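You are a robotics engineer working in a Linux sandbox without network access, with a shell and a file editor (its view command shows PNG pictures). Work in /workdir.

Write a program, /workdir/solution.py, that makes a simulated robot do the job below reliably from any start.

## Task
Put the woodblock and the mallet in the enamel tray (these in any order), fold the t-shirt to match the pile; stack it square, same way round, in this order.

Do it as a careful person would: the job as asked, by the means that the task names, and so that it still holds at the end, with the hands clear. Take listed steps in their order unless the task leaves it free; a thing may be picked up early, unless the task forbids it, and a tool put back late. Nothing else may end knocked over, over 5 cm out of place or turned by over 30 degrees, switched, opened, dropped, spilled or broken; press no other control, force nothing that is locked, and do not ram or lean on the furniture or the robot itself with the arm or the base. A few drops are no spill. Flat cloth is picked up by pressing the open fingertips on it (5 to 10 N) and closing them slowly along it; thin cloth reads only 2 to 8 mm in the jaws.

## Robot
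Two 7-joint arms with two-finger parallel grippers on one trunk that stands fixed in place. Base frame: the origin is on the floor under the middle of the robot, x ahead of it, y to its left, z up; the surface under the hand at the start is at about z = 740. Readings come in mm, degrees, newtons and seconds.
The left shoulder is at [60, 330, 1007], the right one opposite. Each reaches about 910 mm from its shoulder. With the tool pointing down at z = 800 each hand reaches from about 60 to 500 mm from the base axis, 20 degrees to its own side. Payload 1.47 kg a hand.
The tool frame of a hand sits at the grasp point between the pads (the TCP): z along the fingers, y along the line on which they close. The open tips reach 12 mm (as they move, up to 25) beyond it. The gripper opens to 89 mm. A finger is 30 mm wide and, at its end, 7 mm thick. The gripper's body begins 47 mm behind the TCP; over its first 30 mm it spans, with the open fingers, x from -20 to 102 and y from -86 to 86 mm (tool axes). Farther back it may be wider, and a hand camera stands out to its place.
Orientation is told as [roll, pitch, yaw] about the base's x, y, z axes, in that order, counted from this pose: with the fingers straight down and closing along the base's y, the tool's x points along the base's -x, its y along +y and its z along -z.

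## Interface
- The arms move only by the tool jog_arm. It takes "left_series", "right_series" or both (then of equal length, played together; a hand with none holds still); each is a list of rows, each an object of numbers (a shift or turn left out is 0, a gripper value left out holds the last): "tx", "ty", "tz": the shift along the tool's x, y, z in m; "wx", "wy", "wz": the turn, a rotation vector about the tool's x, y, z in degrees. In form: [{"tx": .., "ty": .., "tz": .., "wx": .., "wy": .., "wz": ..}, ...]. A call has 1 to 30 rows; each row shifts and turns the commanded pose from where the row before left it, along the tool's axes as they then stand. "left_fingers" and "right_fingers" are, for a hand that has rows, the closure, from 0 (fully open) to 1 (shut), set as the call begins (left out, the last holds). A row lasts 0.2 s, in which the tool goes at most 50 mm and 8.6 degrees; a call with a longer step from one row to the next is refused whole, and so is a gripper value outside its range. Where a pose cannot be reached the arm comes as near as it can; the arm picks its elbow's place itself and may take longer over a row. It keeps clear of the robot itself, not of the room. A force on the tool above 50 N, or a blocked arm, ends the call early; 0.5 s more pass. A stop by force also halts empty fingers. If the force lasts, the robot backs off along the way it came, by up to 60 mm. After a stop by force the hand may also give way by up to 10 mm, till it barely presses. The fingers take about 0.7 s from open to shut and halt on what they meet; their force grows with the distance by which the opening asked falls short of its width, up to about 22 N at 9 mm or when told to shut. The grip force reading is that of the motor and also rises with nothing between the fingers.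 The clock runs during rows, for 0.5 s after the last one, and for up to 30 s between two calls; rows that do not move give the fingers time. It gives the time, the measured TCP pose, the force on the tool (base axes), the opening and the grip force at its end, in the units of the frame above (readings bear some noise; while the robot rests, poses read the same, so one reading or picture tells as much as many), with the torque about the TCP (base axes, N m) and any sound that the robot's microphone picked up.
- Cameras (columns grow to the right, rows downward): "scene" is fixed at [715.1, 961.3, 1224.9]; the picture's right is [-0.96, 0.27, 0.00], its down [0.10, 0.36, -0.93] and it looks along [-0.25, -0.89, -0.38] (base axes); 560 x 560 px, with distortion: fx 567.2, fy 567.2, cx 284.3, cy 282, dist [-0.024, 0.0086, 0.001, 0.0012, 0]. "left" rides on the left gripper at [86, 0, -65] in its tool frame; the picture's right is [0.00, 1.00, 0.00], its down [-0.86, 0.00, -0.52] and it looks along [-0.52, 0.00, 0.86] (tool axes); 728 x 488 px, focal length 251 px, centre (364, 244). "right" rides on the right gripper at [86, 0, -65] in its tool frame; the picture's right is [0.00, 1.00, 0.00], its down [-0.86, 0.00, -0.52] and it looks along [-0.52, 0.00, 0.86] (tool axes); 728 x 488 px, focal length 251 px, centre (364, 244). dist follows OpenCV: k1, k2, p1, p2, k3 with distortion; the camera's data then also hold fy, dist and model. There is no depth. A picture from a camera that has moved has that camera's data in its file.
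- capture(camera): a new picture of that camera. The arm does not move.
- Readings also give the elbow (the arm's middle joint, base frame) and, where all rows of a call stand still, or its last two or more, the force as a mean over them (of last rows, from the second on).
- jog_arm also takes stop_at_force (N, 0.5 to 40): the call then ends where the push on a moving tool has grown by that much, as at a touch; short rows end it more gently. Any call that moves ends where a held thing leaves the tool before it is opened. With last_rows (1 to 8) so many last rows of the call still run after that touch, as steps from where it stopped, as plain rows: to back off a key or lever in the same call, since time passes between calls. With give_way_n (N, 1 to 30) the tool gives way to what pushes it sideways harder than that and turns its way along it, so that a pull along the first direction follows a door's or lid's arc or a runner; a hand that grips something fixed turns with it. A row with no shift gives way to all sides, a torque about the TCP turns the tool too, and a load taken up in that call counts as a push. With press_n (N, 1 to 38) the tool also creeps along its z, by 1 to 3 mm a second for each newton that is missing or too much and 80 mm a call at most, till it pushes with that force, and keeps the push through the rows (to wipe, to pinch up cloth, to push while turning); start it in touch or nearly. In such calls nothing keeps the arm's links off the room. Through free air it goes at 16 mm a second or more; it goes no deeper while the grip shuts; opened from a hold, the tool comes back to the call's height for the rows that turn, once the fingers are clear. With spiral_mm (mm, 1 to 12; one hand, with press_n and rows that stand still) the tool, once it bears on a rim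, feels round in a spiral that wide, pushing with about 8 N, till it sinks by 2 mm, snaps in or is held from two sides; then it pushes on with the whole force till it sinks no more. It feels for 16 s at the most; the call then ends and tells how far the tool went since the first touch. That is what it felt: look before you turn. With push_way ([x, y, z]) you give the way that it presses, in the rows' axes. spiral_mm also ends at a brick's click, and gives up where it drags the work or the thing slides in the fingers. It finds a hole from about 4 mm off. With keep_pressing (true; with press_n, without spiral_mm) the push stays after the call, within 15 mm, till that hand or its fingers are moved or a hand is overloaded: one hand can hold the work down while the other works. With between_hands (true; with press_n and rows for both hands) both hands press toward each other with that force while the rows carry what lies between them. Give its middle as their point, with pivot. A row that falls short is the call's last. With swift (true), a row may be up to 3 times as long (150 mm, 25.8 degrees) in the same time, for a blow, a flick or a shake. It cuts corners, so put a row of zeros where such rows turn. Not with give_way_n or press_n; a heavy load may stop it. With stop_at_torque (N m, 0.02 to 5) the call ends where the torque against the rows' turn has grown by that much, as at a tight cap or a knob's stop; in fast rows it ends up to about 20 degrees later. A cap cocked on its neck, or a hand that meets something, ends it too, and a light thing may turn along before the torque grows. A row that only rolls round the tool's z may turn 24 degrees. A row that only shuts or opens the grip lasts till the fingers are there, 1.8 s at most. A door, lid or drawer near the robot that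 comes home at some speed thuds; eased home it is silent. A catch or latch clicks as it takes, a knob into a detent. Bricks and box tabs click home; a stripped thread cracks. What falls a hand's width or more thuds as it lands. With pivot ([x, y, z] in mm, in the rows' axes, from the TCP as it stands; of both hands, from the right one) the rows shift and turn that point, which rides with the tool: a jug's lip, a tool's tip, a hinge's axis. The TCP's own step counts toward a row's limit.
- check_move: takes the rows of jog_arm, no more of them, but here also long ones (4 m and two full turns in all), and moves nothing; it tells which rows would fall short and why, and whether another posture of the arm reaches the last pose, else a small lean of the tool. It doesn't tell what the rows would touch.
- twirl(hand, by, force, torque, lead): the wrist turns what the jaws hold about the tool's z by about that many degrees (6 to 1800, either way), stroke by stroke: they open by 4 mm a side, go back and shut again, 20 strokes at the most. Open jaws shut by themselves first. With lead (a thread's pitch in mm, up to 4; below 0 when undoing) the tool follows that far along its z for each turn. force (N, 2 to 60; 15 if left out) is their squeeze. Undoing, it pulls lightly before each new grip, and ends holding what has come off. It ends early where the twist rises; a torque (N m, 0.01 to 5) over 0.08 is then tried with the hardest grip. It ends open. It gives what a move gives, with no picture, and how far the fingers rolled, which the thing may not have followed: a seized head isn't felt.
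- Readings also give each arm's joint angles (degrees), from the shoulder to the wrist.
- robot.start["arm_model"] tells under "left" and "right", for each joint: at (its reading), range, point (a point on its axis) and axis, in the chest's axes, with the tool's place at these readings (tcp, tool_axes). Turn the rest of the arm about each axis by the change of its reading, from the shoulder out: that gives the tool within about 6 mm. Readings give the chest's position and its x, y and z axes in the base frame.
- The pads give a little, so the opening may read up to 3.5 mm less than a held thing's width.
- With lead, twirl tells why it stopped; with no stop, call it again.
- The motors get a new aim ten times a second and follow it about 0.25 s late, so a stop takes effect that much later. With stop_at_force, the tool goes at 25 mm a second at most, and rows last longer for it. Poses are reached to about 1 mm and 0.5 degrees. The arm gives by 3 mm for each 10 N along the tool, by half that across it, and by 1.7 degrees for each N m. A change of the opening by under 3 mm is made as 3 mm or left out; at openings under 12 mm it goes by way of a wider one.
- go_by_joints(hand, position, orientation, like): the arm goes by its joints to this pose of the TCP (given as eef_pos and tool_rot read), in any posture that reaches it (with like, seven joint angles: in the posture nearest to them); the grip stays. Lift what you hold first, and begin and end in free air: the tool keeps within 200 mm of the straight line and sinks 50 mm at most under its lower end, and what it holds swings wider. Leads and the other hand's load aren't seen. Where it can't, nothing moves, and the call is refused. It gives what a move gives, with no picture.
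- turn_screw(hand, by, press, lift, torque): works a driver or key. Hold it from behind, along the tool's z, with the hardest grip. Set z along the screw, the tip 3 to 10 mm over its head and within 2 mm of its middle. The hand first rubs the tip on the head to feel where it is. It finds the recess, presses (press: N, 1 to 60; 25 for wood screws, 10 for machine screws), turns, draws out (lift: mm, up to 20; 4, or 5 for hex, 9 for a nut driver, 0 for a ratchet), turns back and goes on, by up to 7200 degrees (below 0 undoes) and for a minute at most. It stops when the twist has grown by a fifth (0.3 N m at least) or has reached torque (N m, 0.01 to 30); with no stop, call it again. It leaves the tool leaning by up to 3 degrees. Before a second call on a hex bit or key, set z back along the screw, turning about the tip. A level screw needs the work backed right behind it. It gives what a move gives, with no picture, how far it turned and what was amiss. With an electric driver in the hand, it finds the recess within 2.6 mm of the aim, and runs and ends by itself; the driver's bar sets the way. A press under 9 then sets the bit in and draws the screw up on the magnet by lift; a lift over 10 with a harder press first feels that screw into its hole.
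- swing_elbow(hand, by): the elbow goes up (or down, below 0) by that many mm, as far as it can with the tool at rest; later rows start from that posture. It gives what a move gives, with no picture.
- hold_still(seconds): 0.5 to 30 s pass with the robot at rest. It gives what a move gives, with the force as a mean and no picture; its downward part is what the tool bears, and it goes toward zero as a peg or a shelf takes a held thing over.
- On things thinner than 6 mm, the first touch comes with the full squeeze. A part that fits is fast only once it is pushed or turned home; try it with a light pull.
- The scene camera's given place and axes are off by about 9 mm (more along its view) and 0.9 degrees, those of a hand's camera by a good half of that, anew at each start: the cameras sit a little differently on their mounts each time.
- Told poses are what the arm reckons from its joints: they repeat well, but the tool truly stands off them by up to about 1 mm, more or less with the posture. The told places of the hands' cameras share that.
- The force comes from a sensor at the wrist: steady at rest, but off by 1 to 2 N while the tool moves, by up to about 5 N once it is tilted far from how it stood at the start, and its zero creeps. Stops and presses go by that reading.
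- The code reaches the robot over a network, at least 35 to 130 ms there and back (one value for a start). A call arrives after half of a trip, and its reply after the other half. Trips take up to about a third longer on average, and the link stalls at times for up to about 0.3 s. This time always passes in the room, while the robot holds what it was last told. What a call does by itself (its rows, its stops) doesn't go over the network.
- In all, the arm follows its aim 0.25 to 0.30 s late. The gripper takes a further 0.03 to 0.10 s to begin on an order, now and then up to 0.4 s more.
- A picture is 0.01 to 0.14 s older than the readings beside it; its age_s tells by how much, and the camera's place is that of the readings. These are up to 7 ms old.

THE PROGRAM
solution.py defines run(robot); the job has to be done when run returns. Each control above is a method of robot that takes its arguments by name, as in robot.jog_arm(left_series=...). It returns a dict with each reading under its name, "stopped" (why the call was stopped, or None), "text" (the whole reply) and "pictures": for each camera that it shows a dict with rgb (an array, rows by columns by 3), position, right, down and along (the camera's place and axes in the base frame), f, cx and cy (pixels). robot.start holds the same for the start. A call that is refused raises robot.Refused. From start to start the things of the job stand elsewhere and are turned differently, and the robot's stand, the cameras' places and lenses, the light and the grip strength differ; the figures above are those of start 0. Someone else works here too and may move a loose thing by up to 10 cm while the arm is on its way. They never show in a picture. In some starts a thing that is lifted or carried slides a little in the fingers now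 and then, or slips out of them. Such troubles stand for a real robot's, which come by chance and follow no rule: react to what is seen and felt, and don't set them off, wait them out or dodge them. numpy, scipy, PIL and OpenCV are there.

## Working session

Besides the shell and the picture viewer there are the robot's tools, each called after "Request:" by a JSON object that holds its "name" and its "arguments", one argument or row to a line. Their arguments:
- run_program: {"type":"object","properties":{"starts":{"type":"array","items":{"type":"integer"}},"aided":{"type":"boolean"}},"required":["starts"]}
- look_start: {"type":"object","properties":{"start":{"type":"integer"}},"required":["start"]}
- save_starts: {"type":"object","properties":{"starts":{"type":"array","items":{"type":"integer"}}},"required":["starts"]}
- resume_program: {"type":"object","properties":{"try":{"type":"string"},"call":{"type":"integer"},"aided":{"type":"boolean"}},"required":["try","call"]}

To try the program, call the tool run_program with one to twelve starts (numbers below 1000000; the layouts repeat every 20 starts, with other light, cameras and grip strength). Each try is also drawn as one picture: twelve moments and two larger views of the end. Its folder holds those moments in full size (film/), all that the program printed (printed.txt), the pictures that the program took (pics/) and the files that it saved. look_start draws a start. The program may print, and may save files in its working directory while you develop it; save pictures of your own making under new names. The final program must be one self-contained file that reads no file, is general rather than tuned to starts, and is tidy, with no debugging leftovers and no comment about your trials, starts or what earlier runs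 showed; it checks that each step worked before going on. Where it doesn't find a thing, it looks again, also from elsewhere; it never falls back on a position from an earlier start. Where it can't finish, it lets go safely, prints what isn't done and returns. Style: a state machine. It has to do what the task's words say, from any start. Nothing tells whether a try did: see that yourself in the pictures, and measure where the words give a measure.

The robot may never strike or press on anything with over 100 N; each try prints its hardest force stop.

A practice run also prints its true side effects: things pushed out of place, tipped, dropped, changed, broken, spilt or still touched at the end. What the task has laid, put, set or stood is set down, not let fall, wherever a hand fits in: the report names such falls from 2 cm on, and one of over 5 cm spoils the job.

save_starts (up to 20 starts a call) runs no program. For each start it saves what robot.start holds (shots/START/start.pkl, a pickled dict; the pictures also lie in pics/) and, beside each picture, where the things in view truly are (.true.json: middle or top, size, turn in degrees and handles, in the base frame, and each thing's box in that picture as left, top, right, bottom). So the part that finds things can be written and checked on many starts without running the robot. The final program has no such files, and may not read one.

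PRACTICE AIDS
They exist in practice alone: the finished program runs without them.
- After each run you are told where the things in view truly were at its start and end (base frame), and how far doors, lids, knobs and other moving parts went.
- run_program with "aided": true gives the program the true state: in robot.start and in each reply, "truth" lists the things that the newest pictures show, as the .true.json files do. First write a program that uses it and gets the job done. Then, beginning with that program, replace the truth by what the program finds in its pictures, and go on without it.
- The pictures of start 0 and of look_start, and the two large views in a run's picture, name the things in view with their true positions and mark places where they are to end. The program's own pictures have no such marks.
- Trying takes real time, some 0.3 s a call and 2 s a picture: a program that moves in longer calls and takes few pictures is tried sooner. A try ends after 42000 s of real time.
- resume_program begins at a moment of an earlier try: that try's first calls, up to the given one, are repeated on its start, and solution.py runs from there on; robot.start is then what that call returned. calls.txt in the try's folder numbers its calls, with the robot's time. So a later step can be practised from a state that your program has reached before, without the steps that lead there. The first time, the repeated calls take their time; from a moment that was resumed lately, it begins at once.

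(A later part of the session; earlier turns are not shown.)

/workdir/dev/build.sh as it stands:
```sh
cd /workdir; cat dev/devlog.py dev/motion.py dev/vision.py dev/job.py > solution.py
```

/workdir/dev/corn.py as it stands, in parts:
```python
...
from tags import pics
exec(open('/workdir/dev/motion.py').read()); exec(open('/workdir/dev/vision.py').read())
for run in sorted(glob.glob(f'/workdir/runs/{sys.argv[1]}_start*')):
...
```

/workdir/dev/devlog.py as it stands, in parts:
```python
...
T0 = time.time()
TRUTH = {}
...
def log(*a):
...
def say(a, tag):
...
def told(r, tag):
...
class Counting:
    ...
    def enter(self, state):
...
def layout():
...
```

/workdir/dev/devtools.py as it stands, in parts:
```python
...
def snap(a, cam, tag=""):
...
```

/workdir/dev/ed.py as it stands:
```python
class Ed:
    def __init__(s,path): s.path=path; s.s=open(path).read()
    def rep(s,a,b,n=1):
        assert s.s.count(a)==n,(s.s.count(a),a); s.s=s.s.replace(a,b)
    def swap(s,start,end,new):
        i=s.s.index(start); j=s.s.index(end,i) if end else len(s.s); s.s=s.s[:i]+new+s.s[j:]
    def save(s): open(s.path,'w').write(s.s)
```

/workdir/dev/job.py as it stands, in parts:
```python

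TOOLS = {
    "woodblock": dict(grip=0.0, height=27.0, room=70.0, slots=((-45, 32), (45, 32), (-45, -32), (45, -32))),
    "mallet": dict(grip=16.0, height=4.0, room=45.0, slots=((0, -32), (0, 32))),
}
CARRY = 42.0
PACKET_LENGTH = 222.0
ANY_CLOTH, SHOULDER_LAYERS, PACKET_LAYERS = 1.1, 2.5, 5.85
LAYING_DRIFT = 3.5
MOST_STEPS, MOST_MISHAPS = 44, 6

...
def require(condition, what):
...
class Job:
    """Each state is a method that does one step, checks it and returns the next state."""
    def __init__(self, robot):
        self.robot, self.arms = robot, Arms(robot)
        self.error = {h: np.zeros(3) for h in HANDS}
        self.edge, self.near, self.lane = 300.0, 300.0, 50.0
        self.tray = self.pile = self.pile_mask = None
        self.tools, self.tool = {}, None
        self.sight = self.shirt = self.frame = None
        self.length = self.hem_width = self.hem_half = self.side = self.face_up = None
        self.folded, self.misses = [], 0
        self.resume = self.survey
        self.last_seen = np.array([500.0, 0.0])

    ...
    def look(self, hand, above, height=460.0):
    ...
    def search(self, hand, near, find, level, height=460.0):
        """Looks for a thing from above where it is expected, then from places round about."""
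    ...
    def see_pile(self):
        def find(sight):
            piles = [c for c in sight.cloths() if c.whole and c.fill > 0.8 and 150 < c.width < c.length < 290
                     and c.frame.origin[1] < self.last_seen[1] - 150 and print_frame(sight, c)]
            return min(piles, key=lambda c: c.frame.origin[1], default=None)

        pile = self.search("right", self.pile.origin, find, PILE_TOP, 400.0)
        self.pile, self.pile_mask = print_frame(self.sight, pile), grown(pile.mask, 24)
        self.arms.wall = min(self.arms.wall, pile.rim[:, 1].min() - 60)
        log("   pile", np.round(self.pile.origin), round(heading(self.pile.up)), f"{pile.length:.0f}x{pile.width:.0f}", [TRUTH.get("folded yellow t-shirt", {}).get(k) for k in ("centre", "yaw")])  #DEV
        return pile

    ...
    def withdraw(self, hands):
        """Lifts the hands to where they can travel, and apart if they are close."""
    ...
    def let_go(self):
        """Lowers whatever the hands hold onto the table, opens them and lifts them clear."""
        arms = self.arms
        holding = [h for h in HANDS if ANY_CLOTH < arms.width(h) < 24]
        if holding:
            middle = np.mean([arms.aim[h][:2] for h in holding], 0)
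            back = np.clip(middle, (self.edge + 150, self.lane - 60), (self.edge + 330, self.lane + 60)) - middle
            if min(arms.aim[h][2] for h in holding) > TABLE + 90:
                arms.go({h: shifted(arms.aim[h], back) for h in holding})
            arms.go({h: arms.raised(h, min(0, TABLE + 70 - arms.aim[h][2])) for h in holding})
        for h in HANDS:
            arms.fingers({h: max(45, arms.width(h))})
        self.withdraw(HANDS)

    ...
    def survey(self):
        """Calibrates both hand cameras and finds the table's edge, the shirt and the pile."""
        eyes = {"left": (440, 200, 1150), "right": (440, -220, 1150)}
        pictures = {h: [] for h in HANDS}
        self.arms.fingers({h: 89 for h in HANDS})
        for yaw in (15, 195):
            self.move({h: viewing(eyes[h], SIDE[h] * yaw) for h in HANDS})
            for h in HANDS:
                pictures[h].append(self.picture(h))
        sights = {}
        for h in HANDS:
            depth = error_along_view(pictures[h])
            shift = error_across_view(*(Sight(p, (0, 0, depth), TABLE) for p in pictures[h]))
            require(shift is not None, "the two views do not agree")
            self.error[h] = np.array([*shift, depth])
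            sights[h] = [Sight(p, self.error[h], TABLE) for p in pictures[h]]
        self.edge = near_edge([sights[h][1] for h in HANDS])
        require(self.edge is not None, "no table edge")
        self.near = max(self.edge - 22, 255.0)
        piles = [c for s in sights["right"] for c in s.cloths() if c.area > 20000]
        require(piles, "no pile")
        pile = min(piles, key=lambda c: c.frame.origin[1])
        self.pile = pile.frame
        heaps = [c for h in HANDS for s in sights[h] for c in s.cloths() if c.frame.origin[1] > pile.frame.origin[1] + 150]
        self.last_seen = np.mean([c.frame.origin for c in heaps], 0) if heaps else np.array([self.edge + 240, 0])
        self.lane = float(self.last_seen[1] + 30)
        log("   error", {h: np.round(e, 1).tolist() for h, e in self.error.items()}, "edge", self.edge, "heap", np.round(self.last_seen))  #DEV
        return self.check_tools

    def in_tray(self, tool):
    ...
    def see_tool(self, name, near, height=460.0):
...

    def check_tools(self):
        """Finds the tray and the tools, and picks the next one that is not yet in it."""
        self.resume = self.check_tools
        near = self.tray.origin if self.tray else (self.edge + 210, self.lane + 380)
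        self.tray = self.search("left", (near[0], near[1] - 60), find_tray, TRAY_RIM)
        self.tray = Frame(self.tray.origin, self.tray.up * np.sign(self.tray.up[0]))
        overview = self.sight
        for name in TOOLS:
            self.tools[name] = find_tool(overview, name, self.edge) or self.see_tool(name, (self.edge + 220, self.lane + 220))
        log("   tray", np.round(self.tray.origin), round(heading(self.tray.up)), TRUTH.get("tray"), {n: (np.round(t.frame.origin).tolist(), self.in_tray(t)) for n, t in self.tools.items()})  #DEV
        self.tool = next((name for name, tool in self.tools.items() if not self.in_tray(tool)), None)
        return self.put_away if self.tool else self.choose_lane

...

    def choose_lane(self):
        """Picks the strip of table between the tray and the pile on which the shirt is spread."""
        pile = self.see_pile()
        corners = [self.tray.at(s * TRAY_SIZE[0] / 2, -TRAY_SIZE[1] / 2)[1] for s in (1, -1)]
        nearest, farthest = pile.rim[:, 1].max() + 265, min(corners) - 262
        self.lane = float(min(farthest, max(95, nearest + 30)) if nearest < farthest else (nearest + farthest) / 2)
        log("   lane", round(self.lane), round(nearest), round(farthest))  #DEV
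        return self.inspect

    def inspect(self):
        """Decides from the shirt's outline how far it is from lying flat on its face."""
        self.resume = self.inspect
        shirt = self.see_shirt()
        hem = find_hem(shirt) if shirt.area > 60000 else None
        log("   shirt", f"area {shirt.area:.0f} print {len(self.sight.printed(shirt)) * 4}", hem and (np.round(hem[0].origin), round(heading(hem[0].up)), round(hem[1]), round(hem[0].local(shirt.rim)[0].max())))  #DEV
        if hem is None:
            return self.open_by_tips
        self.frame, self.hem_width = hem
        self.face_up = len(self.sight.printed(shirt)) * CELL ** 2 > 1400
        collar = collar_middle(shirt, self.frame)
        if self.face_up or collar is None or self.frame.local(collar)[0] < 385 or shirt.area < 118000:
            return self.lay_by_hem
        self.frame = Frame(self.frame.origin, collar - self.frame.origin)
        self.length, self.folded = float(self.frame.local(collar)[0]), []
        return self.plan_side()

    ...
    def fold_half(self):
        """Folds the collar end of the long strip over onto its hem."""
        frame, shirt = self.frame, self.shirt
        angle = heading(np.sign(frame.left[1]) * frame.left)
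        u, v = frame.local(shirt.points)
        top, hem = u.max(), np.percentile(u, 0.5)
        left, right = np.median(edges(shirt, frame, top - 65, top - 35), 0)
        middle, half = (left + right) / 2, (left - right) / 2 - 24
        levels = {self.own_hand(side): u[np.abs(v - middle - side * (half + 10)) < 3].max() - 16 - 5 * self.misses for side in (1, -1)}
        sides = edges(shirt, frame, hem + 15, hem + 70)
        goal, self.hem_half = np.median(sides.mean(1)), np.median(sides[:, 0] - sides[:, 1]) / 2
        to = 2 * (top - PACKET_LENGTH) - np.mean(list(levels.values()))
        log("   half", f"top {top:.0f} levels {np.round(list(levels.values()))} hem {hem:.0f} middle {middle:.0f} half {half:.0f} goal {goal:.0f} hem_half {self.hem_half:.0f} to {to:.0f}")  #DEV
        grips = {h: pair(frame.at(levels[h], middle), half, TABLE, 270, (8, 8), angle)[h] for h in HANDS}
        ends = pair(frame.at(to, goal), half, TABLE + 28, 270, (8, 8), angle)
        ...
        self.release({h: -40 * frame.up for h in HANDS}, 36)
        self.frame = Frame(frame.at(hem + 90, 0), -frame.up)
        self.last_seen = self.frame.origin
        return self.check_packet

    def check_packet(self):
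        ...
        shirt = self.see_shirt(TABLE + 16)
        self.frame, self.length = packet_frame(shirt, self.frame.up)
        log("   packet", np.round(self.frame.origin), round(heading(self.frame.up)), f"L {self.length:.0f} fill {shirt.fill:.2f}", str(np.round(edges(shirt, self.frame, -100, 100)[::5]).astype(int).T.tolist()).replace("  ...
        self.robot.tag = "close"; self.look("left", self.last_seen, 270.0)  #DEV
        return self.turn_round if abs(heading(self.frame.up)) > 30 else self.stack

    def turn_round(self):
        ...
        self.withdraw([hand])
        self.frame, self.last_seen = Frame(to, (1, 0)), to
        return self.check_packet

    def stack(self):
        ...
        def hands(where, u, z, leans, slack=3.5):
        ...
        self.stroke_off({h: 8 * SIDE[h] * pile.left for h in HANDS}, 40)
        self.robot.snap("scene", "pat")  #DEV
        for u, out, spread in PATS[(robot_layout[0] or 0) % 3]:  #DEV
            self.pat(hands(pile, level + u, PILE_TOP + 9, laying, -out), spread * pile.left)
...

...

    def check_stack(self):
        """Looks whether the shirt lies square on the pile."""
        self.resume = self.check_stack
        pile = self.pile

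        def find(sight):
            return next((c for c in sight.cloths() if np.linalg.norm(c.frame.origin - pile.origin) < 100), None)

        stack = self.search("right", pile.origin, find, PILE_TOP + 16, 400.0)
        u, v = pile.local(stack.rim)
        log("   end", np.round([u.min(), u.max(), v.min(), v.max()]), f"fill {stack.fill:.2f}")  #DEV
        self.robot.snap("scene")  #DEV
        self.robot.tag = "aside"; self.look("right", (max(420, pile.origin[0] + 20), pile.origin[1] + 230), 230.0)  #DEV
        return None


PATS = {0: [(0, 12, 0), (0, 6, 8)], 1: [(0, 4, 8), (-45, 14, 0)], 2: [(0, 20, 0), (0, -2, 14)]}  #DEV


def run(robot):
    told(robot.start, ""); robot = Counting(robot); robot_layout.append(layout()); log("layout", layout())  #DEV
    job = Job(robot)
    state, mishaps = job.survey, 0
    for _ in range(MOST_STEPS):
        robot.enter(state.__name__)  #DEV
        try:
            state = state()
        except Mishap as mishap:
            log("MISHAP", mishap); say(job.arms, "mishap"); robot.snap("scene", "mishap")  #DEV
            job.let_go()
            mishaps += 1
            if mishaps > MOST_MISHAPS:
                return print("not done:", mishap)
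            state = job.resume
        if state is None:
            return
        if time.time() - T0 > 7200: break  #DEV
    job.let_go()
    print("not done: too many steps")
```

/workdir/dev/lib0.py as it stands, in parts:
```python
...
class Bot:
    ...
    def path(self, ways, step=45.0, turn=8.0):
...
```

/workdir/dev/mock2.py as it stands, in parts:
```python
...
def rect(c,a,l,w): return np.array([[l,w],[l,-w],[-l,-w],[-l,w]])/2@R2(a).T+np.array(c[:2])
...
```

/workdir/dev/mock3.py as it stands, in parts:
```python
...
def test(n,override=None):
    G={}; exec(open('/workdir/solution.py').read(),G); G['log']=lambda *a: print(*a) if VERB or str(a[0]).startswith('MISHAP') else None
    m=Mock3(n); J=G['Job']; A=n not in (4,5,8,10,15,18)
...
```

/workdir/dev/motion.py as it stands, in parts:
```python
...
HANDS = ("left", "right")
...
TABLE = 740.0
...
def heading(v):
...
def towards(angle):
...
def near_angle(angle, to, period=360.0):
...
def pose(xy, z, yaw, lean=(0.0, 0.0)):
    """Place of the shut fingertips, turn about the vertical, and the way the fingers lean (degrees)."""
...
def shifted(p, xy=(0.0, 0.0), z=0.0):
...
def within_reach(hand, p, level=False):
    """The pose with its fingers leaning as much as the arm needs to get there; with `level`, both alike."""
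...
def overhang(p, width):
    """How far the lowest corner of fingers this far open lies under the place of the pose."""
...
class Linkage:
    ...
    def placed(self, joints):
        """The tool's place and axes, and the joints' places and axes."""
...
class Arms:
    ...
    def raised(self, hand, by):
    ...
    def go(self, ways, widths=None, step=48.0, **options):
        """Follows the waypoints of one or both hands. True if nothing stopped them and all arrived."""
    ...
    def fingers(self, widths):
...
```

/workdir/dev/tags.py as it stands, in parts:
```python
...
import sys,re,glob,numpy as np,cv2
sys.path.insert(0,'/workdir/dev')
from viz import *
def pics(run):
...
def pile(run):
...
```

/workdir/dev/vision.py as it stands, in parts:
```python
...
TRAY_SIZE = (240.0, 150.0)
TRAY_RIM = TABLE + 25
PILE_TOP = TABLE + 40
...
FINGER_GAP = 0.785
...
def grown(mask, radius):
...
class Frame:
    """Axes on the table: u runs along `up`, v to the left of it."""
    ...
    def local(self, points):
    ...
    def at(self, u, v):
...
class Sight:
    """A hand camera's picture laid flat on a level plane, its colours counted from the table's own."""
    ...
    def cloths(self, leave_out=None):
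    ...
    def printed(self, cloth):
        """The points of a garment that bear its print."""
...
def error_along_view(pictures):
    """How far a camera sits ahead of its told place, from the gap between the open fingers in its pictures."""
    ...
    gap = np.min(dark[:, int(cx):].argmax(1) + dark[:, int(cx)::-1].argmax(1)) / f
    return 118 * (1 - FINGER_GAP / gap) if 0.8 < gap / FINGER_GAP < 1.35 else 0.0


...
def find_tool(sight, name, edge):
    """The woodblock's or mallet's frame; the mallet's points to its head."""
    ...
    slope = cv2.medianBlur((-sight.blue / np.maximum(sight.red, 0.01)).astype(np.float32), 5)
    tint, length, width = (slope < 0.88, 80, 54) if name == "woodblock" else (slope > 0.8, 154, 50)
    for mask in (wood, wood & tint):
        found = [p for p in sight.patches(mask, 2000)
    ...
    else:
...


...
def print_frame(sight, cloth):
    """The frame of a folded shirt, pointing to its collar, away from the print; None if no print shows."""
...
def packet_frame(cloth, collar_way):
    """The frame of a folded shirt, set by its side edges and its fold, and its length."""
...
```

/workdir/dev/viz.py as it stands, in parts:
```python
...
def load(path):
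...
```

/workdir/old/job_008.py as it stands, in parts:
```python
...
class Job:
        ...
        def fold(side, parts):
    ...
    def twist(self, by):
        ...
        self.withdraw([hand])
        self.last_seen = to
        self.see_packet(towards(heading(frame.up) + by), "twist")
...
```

```bash
cd /workdir
cat > /tmp/e.py <<'E'
import sys; sys.path.insert(0,'/workdir/dev')
from ed import Ed
e=Ed('/workdir/dev/job.py')
e.swap('TOOLS = {','PACKET_LENGTH','''TOOLS = {
    "woodblock": dict(grip=0.0, height=28.0, lift=49.0, openings=(44, 44, 76), widest=58,
                      slots=((-45, 32), (45, 32), (-45, -32), (45, -32))),
    "mallet": dict(grip=16.0, height=4.0, lift=70.0, openings=(48, 34, 34), widest=25, slots=((0, -32), (0, 32))),
}
THINNEST_HANDLE = 14.0
''')
e.rep('MOST_STEPS, MOST_MISHAPS = 44, 6','EDGE_TOLERANCE = 25.0\nMOST_TRIES, MOST_MISHAPS, MOST_STEPS = 4, 8, 60')
e.rep('''        self.tools, self.tool = {}, None
''','''        self.tools, self.tool = {}, None
        self.placed, self.tries = set(), dict.fromkeys(TOOLS, 0)
''')
e.rep('depth = error_along_view(pictures[h])','depth = error_along_view(pictures[h]) if h == "left" else 0.0')
e.swap('    def check_tools(self):','    def choose_lane','''    def free_slot(self, name):
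        """The place in the tray that leaves a tool a gap to the other one, and that gap."""
        u, v = self.tray.local(np.vstack([t.rim for n, t in self.tools.items() if n != name]))
        length, width = TOOL_SIZE[name]
        gaps = {(a, b): min(20, np.maximum(np.abs(u - a) - length / 2, np.abs(v - b) - width / 2).min()) for a, b in TOOLS[name]["slots"]}
        return max(gaps.items(), key=lambda item: item[1])

    def check_tools(self):
        """Finds the tray and the tools, and picks the next one that has not been set down in it."""
        self.resume = self.check_tools
        near = self.tray.origin if self.tray else (self.edge + 210, self.lane + 380)
        self.tray = self.search("left", (near[0], near[1] - 60), find_tray, TRAY_RIM)
        self.tray = Frame(self.tray.origin, self.tray.up * np.sign(self.tray.up[0]))
        overview = self.sight
        for name in TOOLS:
            self.tools[name] = find_tool(overview, name, self.edge) or self.see_tool(name, (self.edge + 220, self.lane + 220))
        log("   tray", np.round(self.tray.origin), round(heading(self.tray.up)), {n: (np.round(self.tray.local(t.frame.origin)).tolist(), bool(self.in_tray(t)), n in self.placed, round(self.free_slot(n)[1])) for n, t in self.tools.items()})  #DEV
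        if "mallet" not in self.placed and self.free_slot("mallet")[1] < 0:
            self.placed.discard("woodblock")
        due = [name for name, tool in self.tools.items()
               if not self.in_tray(tool) or name not in self.placed and self.tries[name] < MOST_TRIES]
        self.tool = due[0] if due else None
        if not due and DROPS: return None  #DEV
        return self.put_away if due else self.choose_lane

    def put_away(self):
        """Takes a tool by its handle and sets it down in the tray."""
        arms, name, kind = self.arms, self.tool, TOOLS[self.tool]
        opening = kind["openings"][self.tries[name] % 3]
        self.tries[name] += 1
        self.placed.discard(name)
        seen = self.see_tool(name, self.tools[name].frame.origin + (20, 0), 300.0)
        tool = seen.frame
        log("   tool", name, np.round(tool.origin), round(heading(tool.up)), [TRUTH.get(name, {}).get(k) for k in ("centre", "yaw", "tilt")])  #DEV
        turn = near_angle(heading(self.tray.up) - heading(tool.up), 0, 180)
        yaw = near_angle(heading(tool.up), 150 - turn / 2, 180)
        pick = pose(tool.at(kind["grip"], 0), (TRAY_FLOOR if self.in_tray(seen) else TABLE) + kind["height"], yaw)
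        place = self.tray.at(*self.free_slot(name)[0]) + kind["grip"] * towards(heading(tool.up) + turn)
        require(arms.go({"left": [shifted(pick, z=110), shifted(pick, z=60)]}, {"left": opening}), "out of reach")
        if not arms.go({"left": pick}, step=5, stop_at_force=6):
            arms.go({"left": arms.raised("left", 3)})
        arms.fingers({"left": 0})
        say(arms, name)  #DEV
        require(THINNEST_HANDLE < arms.width("left") < kind["widest"], "the tool is not in the fingers")
        lifted = arms.raised("left", kind["lift"])
        beside, z = place - 70 * self.tray.left, lifted[2]
        if DROPS and self.tries[name] == 1 and (drop := DROPS[layout() % len(DROPS)].get(name)):  #DEV
            arms.go({"left": [lifted, pose(self.tray.at(*drop[:2]), z, yaw + turn + drop[2])]}, step=30); arms.fingers({"left": 42}); self.withdraw(["left"]); return self.check_tools  #DEV
        carried = arms.go({"left": [lifted, pose(beside, z, yaw), pose(beside, z, yaw + turn), pose(place, z, yaw + turn)]}, step=30)
        if self.set_down(TRAY_FLOOR + kind["height"]) and carried:
            self.placed.add(name)
        arms.fingers({"left": arms.width("left") + 22})
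        self.withdraw(["left"])
        return self.check_tools

    def set_down(self, z):
        """Lowers a held tool till it stands; true if the fingers are then near the level `z`."""
        arms = self.arms
        for force in (3, 7):
            if arms.width("left") > THINNEST_HANDLE and arms.aim["left"][2] > z + 7:
                arms.go({"left": arms.raised("left", z - 7 - arms.aim["left"][2])}, step=4, stop_at_force=force)
                say(arms, "set")  #DEV
        return arms.width("left") > THINNEST_HANDLE and arms.aim["left"][2] < z + 15

''')
e.rep('arms.fingers({h: max(45, arms.width(h))})','arms.fingers({h: max(45, arms.width(h) + 15)})')
e.rep('''        self.frame, self.length = packet_frame(shirt, self.frame.up)
''','''        front = print_frame(self.sight, shirt)
        if front is None or shirt.fill < 0.75 or not (shirt.width < 235 and 195 < shirt.length < 275):
            return self.inspect
        self.frame, self.length = packet_frame(shirt, front.up)
''')
e.rep('''        self.frame = Frame(frame.at(hem + 90, 0), -frame.up)
        self.last_seen = self.frame.origin
''','''        self.last_seen = frame.at(hem + 90, 0)
''')
e.rep('self.frame, self.last_seen = Frame(to, (1, 0)), to','self.last_seen = to')
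e.swap('''        self.robot.snap("scene", "pat")  #DEV
        for u,''','    def check_stack','''        self.pat(hands(pile, level, PILE_TOP + 9, laying, -12))
        self.withdraw(HANDS)
        return self.check_stack

    def pat(self, places):
        """Presses the shut fingertips lightly on the edges that the pinch has raised."""
        low = {h: within_reach(h, p) for h, p in places.items()}
        low = {h: shifted(p, z=overhang(p, 0)) for h, p in low.items()}
        self.arms.go({h: [shifted(p, z=55), p, shifted(p, z=0.5), shifted(p, z=60)] for h, p in low.items()}, {h: 0 for h in low}, step=24)

''')
e.swap('PATS = {','\n\ndef run','''DROPS = []  #DEV
''')
e.rep('robot_layout.append(layout()); ','')
e.save()
v=Ed('/workdir/dev/vision.py')
v.rep('TRAY_RIM = TABLE + 25','TOOL_SIZE = {"woodblock": (80.0, 54.0), "mallet": (154.0, 50.0)}\nTRAY_FLOOR, TRAY_RIM = TABLE + 4, TABLE + 25')
v.rep('''    tint, length, width = (slope < 0.88, 80, 54) if name == "woodblock" else (slope > 0.8, 154, 50)
''','''    tint = slope < 0.88 if name == "woodblock" else slope > 0.8
    length, width = TOOL_SIZE[name]
''')
v.rep('if 0.8 < gap / FINGER_GAP < 1.35 else 0.0','if 0.86 < gap / FINGER_GAP < 1.2 else 0.0')
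v.save()
E
python3 /tmp/e.py
cat > /tmp/m.py <<'E'
import sys,re,glob; sys.path.insert(0,'/workdir/dev')
from viz import *
from tags import pics,pile
exec(open('/workdir/dev/motion.py').read()); exec(open('/workdir/dev/vision.py').read())
for run in sorted(glob.glob('/workdir/runs/01[01]_start*')):
    r=run.split('/')[-1]; L=open(run+'/dev.log').read(); e=eval(re.search(r'error (\{.*\})',L)[1]); o=[]
    H=re.findall(r'   packet \[.*?\] (\S+) L',L)
    for (n,c,t),h in zip([p for p in pics(r) if p[1]=='left' and p[2]=='packet'],H):
        S=Sight(load(f'{run}/pics/{n:03d}_left.png'),np.array(e['left']),756); C=min(S.cloths(),key=lambda c:np.linalg.norm(c.frame.origin-S.eye[:2])); F=print_frame(S,C); m=S.printed(C)
        o.append(f'{C.length:.0f}x{C.width:.0f} f{C.fill:.2f} marks {len(m)*4} at {np.round(F.local(m.mean(0))).astype(int)} dir {near_angle(heading(F.up)-float(h),0):.0f} -> {near_angle(heading(packet_frame(C,F.up)[0].up)-float(h),0):.0f}')
    E=[p for p in pics(r) if p[1]=='right' and p[2]=='end']
    if E:
        c,a=pile(r); S=Sight(load(f'{run}/pics/{E[-1][0]:03d}_right.png'),np.array(e['right'][:2]+[0]),796); C=min(S.cloths(),key=lambda k:np.linalg.norm(k.frame.origin-c)); F=print_frame(S,C); u,v=Frame(c,towards(a)).local(C.rim)
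        o.append(f'END {np.round([u.min(),u.max(),v.min(),v.max()]).astype(int)} f{C.fill:.2f} {F and round(heading(F.up)-a)}')
    print(r[9:],*o,sep=' | ')
E
python3 /tmp/m.py
```

```text
60 | 227x190 f0.91 marks 3556 at [-61   5] dir 0 -> 0 | 231x183 f0.88 marks 3004 at [-62   3] dir 1 -> 0 | END [-117  122 -113   98] f0.88 5
61 | 243x199 f0.86 marks 3644 at [-63  11] dir -2 -> 0 | 239x193 f0.86 marks 2880 at [-60  10] dir 1 -> -0 | END [-113  114 -103   94] f0.88 5
63 | 226x195 f0.91 marks 3704 at [-55   3] dir 1 -> -0 | 230x194 f0.90 marks 3268 at [-57   1] dir 4 -> 0 | END [-113  114 -106   97] f0.88 4
64 | 222x193 f0.84 marks 3264 at [-49   9] dir 4 -> 0 | END [-121  120 -110   95] f0.88 5
65 | 235x191 f0.90 marks 3724 at [-58   7] dir -0 -> -0 | END [-118  122 -100  100] f0.88 -1
66 | 230x211 f0.86 marks 2512 at [-61   1] dir 1 -> 0 | 233x200 f0.86 marks 2280 at [-59   9] dir 5 -> 0 | END [-116  111 -108  116] f0.87 -1
67 | 230x188 f0.89 marks 3412 at [-55  -5] dir 0 -> 0 | 231x184 f0.89 marks 3036 at [-54  -6] dir 3 -> -0 | END [-122  109 -103   91] f0.89 5
68 | 237x191 f0.89 marks 3680 at [-61   6] dir 0 -> 0 | 237x191 f0.87 marks 3692 at [-60   4] dir 2 -> -0 | END [-118  116  -98   98] f0.89 3
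69 | 226x208 f0.88 marks 3720 at [-52   6] dir 3 -> -0 | 239x209 f0.87 marks 3336 at [-58   5] dir 1 -> -0 | END [-114  110  -97  109] f0.90 4
72 | 246x189 f0.87 marks 3584 at [-58   0] dir 2 -> -0 | 241x186 f0.85 marks 3180 at [-49  -3] dir 6 -> -0 | END [-120  119 -112   88] f0.86 4
75 | 240x186 f0.88 marks 3528 at [-57   6] dir 0 -> -0 | END [-124  121 -120   88] f0.87 4
77 | 228x208 f0.85 marks 3820 at [-60   9] dir -2 -> 0 | 226x218 f0.81 marks 3344 at [-60  14] dir 2 -> 1 | END [-112  111 -114   90] f0.86 1
62 | 228x192 f0.88 marks 3832 at [-58   6] dir -1 -> -0 | 226x188 f0.88 marks 3356 at [-53   6] dir -2 -> 0 | END [-113  118  -97  101] f0.91 -3
70
71 | 239x190 f0.87 marks 3840 at [-55   4] dir 2 -> 0 | 237x188 f0.86 marks 3412 at [-51   1] dir 5 -> -0 | END [-115  119 -104   92] f0.90 2
73 | 226x192 f0.89 marks 4084 at [-62   7] dir -2 -> -0 | 228x191 f0.86 marks 3808 at [-61   8] dir 0 -> 0 | END [-116  115 -104  103] f0.89 -1
74 | 220x203 f0.88 marks 3140 at [-50   3] dir -0 -> 0 | 237x200 f0.88 marks 2764 at [-56   1] dir 1 -> 0 | END [-117  115 -103   95] f0.91 -2
76 | 222x200 f0.90 marks 3404 at [-60  10] dir 0 -> 0 | 227x196 f0.88 marks 2972 at [-61  10] dir 2 -> 0 | END [-117  116  -98  113] f0.91 -4
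78 | 239x196 f0.88 marks 3480 at [-58   9] dir -1 -> 0 | END [-115  117 -102   93] f0.90 -1
79 | 247x195 f0.86 marks 3660 at [-57  15] dir -1 -> -1 | 247x195 f0.83 marks 3432 at [-60  16] dir -2 -> 0 | END [-125  122 -100  107] f0.89 -1
86 | 236x192 f0.90 marks 3480 at [-59   8] dir -0 -> -0 | 237x184 f0.89 marks 2040 at [-59   6] dir 0 -> -1 | END [-116  117 -102   96] f0.91 1
89 | 239x193 f0.88 marks 3260 at [-57   7] dir 0 -> -0 | 242x190 f0.88 marks 2948 at [-57   5] dir 4 -> 0 | END [-121  116  -93  109] f0.90 -1
95 | 242x204 f0.86 marks 3376 at [-59   8] dir 0 -> 0 | END [-127  112 -106  110] f0.86 2
97 | 230x186 f0.91 marks 3572 at [-58   0] dir 0 -> -0 | 228x190 f0.90 marks 3272 at [-56  -1] dir 1 -> 0 | END [-119  115 -112   99] f0.90 -7
```

```bash
cd /workdir; cat > /tmp/e.py <<'E'
import sys; sys.path.insert(0,'/workdir/dev')
from ed import Ed
e=Ed('/workdir/dev/job.py')
e.swap('    def check_stack(self):',None,'''    def check_stack(self):
        """Looks whether the shirt lies square on the pile, and the same way round."""
        self.resume = self.check_stack
        pile = self.pile

        def find(sight):
            return next((c for c in sight.cloths() if np.linalg.norm(c.frame.origin - pile.origin) < 100), None)

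        stack = self.search("right", pile.origin, find, PILE_TOP + 16, 400.0)
        front = print_frame(self.sight, stack)
        beyond = np.abs(pile.local(stack.rim)).max(1) - np.array(self.pile_size) / 2
        log("   end", np.round(beyond), f"fill {stack.fill:.2f}")  #DEV
        self.robot.snap("scene")  #DEV
        if front and front.up @ pile.up > 0.95 and beyond.max() < EDGE_TOLERANCE:
            self.steps_done = 3
        return None

    def recover(self, failed):
        """Lets go and names the state to go on from; where a fold keeps failing, the shirt is spread anew."""
        self.let_go()
        self.failures.append(failed)
        if len(self.failures) > MOST_MISHAPS:
            return None
        stuck = self.failures.count(failed) % 3 == 0 and self.resume in (self.check_sides, self.check_packet)
        return self.inspect if stuck else self.resume


DROPS = []  #DEV


def run(robot):
    told(robot.start, ""); robot = Counting(robot); log("layout", layout())  #DEV
    job = Job(robot)
    state = job.survey
    for _ in range(MOST_STATES):
        robot.enter(state.__name__)  #DEV
        try:
            state = state()
        except (Mishap, robot.Refused, ValueError, IndexError) as mishap:
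            log("MISHAP", repr(mishap)); say(job.arms, "mishap"); robot.snap("scene", "mishap")  #DEV
            print(f"{state.__name__}: {mishap}")
            state = job.recover(state)
        if state is None:
            break
        if time.time() - T0 > 9000: break  #DEV
    print("not done: " + "; ".join(STEPS[job.steps_done:]) if job.steps_done < len(STEPS) else "done")
''')
e.rep('MOST_TRIES, MOST_MISHAPS, MOST_STEPS = 4, 8, 60','MOST_TRIES, MOST_MISHAPS, MOST_STATES = 4, 8, 60')
e.rep('TOOLS = {\n','STEPS = ("put the woodblock and the mallet in the tray", "fold the t-shirt", "stack it square on the pile")\nTOOLS = {\n')
e.rep('self.tray = self.pile = self.pile_mask = None','self.tray = self.pile = self.pile_size = self.pile_mask = None')
e.rep('''        self.resume = self.survey
''','''        self.resume, self.failures, self.steps_done = self.survey, [], 0
''')
e.rep('''        self.pile, self.pile_mask = print_frame(self.sight, pile), grown(pile.mask, 24)
''','''        self.pile, self.pile_size, self.pile_mask = print_frame(self.sight, pile), (pile.length, pile.width), grown(pile.mask, 24)
''')
e.rep('''        self.resume = self.inspect
''','''        self.resume, self.steps_done = self.inspect, 1
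''')
e.rep('''        return self.put_away if due else self.choose_lane
''','''        self.steps_done = 0 if due else 1
        return self.put_away if due else self.choose_lane
''')
e.rep('''        self.frame, self.length = packet_frame(shirt, front.up)
''','''        self.frame, self.length = packet_frame(shirt, front.up)
        self.steps_done = 2
''')
e.rep('''        self.robot.tag = "close"; self.look("left", self.last_seen, 270.0)  #DEV
''','')
e.save()
E
python3 /tmp/e.py; sh dev/build.sh; sed -n 80,140p dev/mock3.py
```

```text
    m=Mock3(n); J=G['Job']; A=n not in (4,5,8,10,15,18)
    G['PACKET_LAYERS']=3; G['print_in_view']=lambda p: 7000*A
    def put(P,o,a): return P@R2(a).T+o
    def wrap(name,fn=None):
        if not hasattr(J,name): return
        old=getattr(J,name)
        def new(self,*a,**k):
            m.state=name
            r=old(self,*a,**k)
            if fn: fn(self)
            return r
        new.__name__=name; setattr(J,name,new)
    SP=FLAT*(0.75,1)
    def s1(j): m.shirt=[(put(SP,(j.near+145,j.lane),3) if A else put(SP,(j.near+465,j.lane),183),YEL)]
    def s2(j): m.fr=((j.near+40,j.lane),2) if A else ((j.near+468,j.lane),181); m.shirt=[(put(FLAT,*m.fr),YEL)]
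    def s3(j):
        P=FLAT.copy()
        for part,side in j.folded:
            k=(P[:,1]*side>92)&((P[:,0]>100) if part=='sleeve' else (P[:,0]<100)); P[k,1]=side*(92 if part=='sleeve' else 88)
        m.shirt=[(put(P,*m.fr),YEL)]
    def s4(j):
        a=np.degrees(np.arctan2(*j.frame.up[::-1])); c=j.frame.origin
        m.shirt=[(rect(c,a,226,184),YEL),(rect(c-50*j.frame.up,a,70,40),PUR)]
    for name,fn in dict(survey=None,check_tools=None,put_away=None,choose_lane=None,inspect=None,open_by_tips=s1,lay_by_hem=s2,fold_hem=s3,check_sides=None,fold_sleeve=s3,fold_corner=s3,stroke=None,fold_half=s4,check_packet=None,turn_round=s4,stack=None,check_stack=None).items(): wrap(name,fn)
    t=time.time(); G['run'](m); print(n,'robot time',round(m.t),'calls',m.calls,'pics',m.n,'cpu',round(time.time()-t))
    for st,d in m.worst.items():
        for k,(v,info) in d.items():
            if v<LIM[k]: print('    ',st,k,round(v),str(info).replace('np.int64',''))
    return m
VERB='-v' in sys.argv; TRACE=next((a[1:] for a in sys.argv if a[0]=='@'),None)
if __name__=='__main__':
    os.chdir('/tmp'); ov=dict(a.split('=') for a in sys.argv[1:] if '=' in a)
    for n in sys.argv[1:]:
        if n.isdigit(): test(int(n),ov)
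```

```bash
cd /workdir; python3 - <<'E'
import sys; sys.path.insert(0,'/workdir/dev')
from ed import Ed
e=Ed('/workdir/dev/mock3.py')
e.rep("a=np.degrees(np.arctan2(*j.frame.up[::-1])); c=j.frame.origin","up=-j.frame.up if m.state=='fold_half' else np.array([1.,0]); a=np.degrees(np.arctan2(*up[::-1])); c=j.last_seen")
e.rep("rect(c-50*j.frame.up,a,70,40)","rect(c-50*up,a,70,40)")
e.save()
E
(python3 dev/mock3.py 0 & python3 dev/mock3.py 4 & python3 dev/mock3.py 18 & wait) 2>&1 | cut -c1-200 | tail -30
```

```text
done
18 robot time 270 calls 129 pics 38 cpu 23
done
0 robot time 288 calls 137 pics 40 cpu 24
done
4 robot time 270 calls 129 pics 38 cpu 27
```

```bash
cd /workdir; python3 - <<'E'
s=open('solution.py').read()
B=[(0,-75,0),(-40,-55,40),(0,0,60),(20,-95,70),(-45,-60,0),(30,-85,20),(-30,-66,-30),None,(-45,50,0),(-10,-72,45),None,(40,-20,0)]
M=[(0,-75,0),(0,-60,50),(0,-45,0),(0,-100,0),(0,-70,90),(0,-20,35),(0,-62,0),(0,-88,0),(0,-80,-30),None,(0,-10,0),(20,-68,20)]
D=[dict(woodblock=b,mallet=m) for b,m in zip(B,M)]
open('solution.py','w').write(s.replace('DROPS = []','DROPS = '+repr(D)))
E
```

```text
(no output)
```

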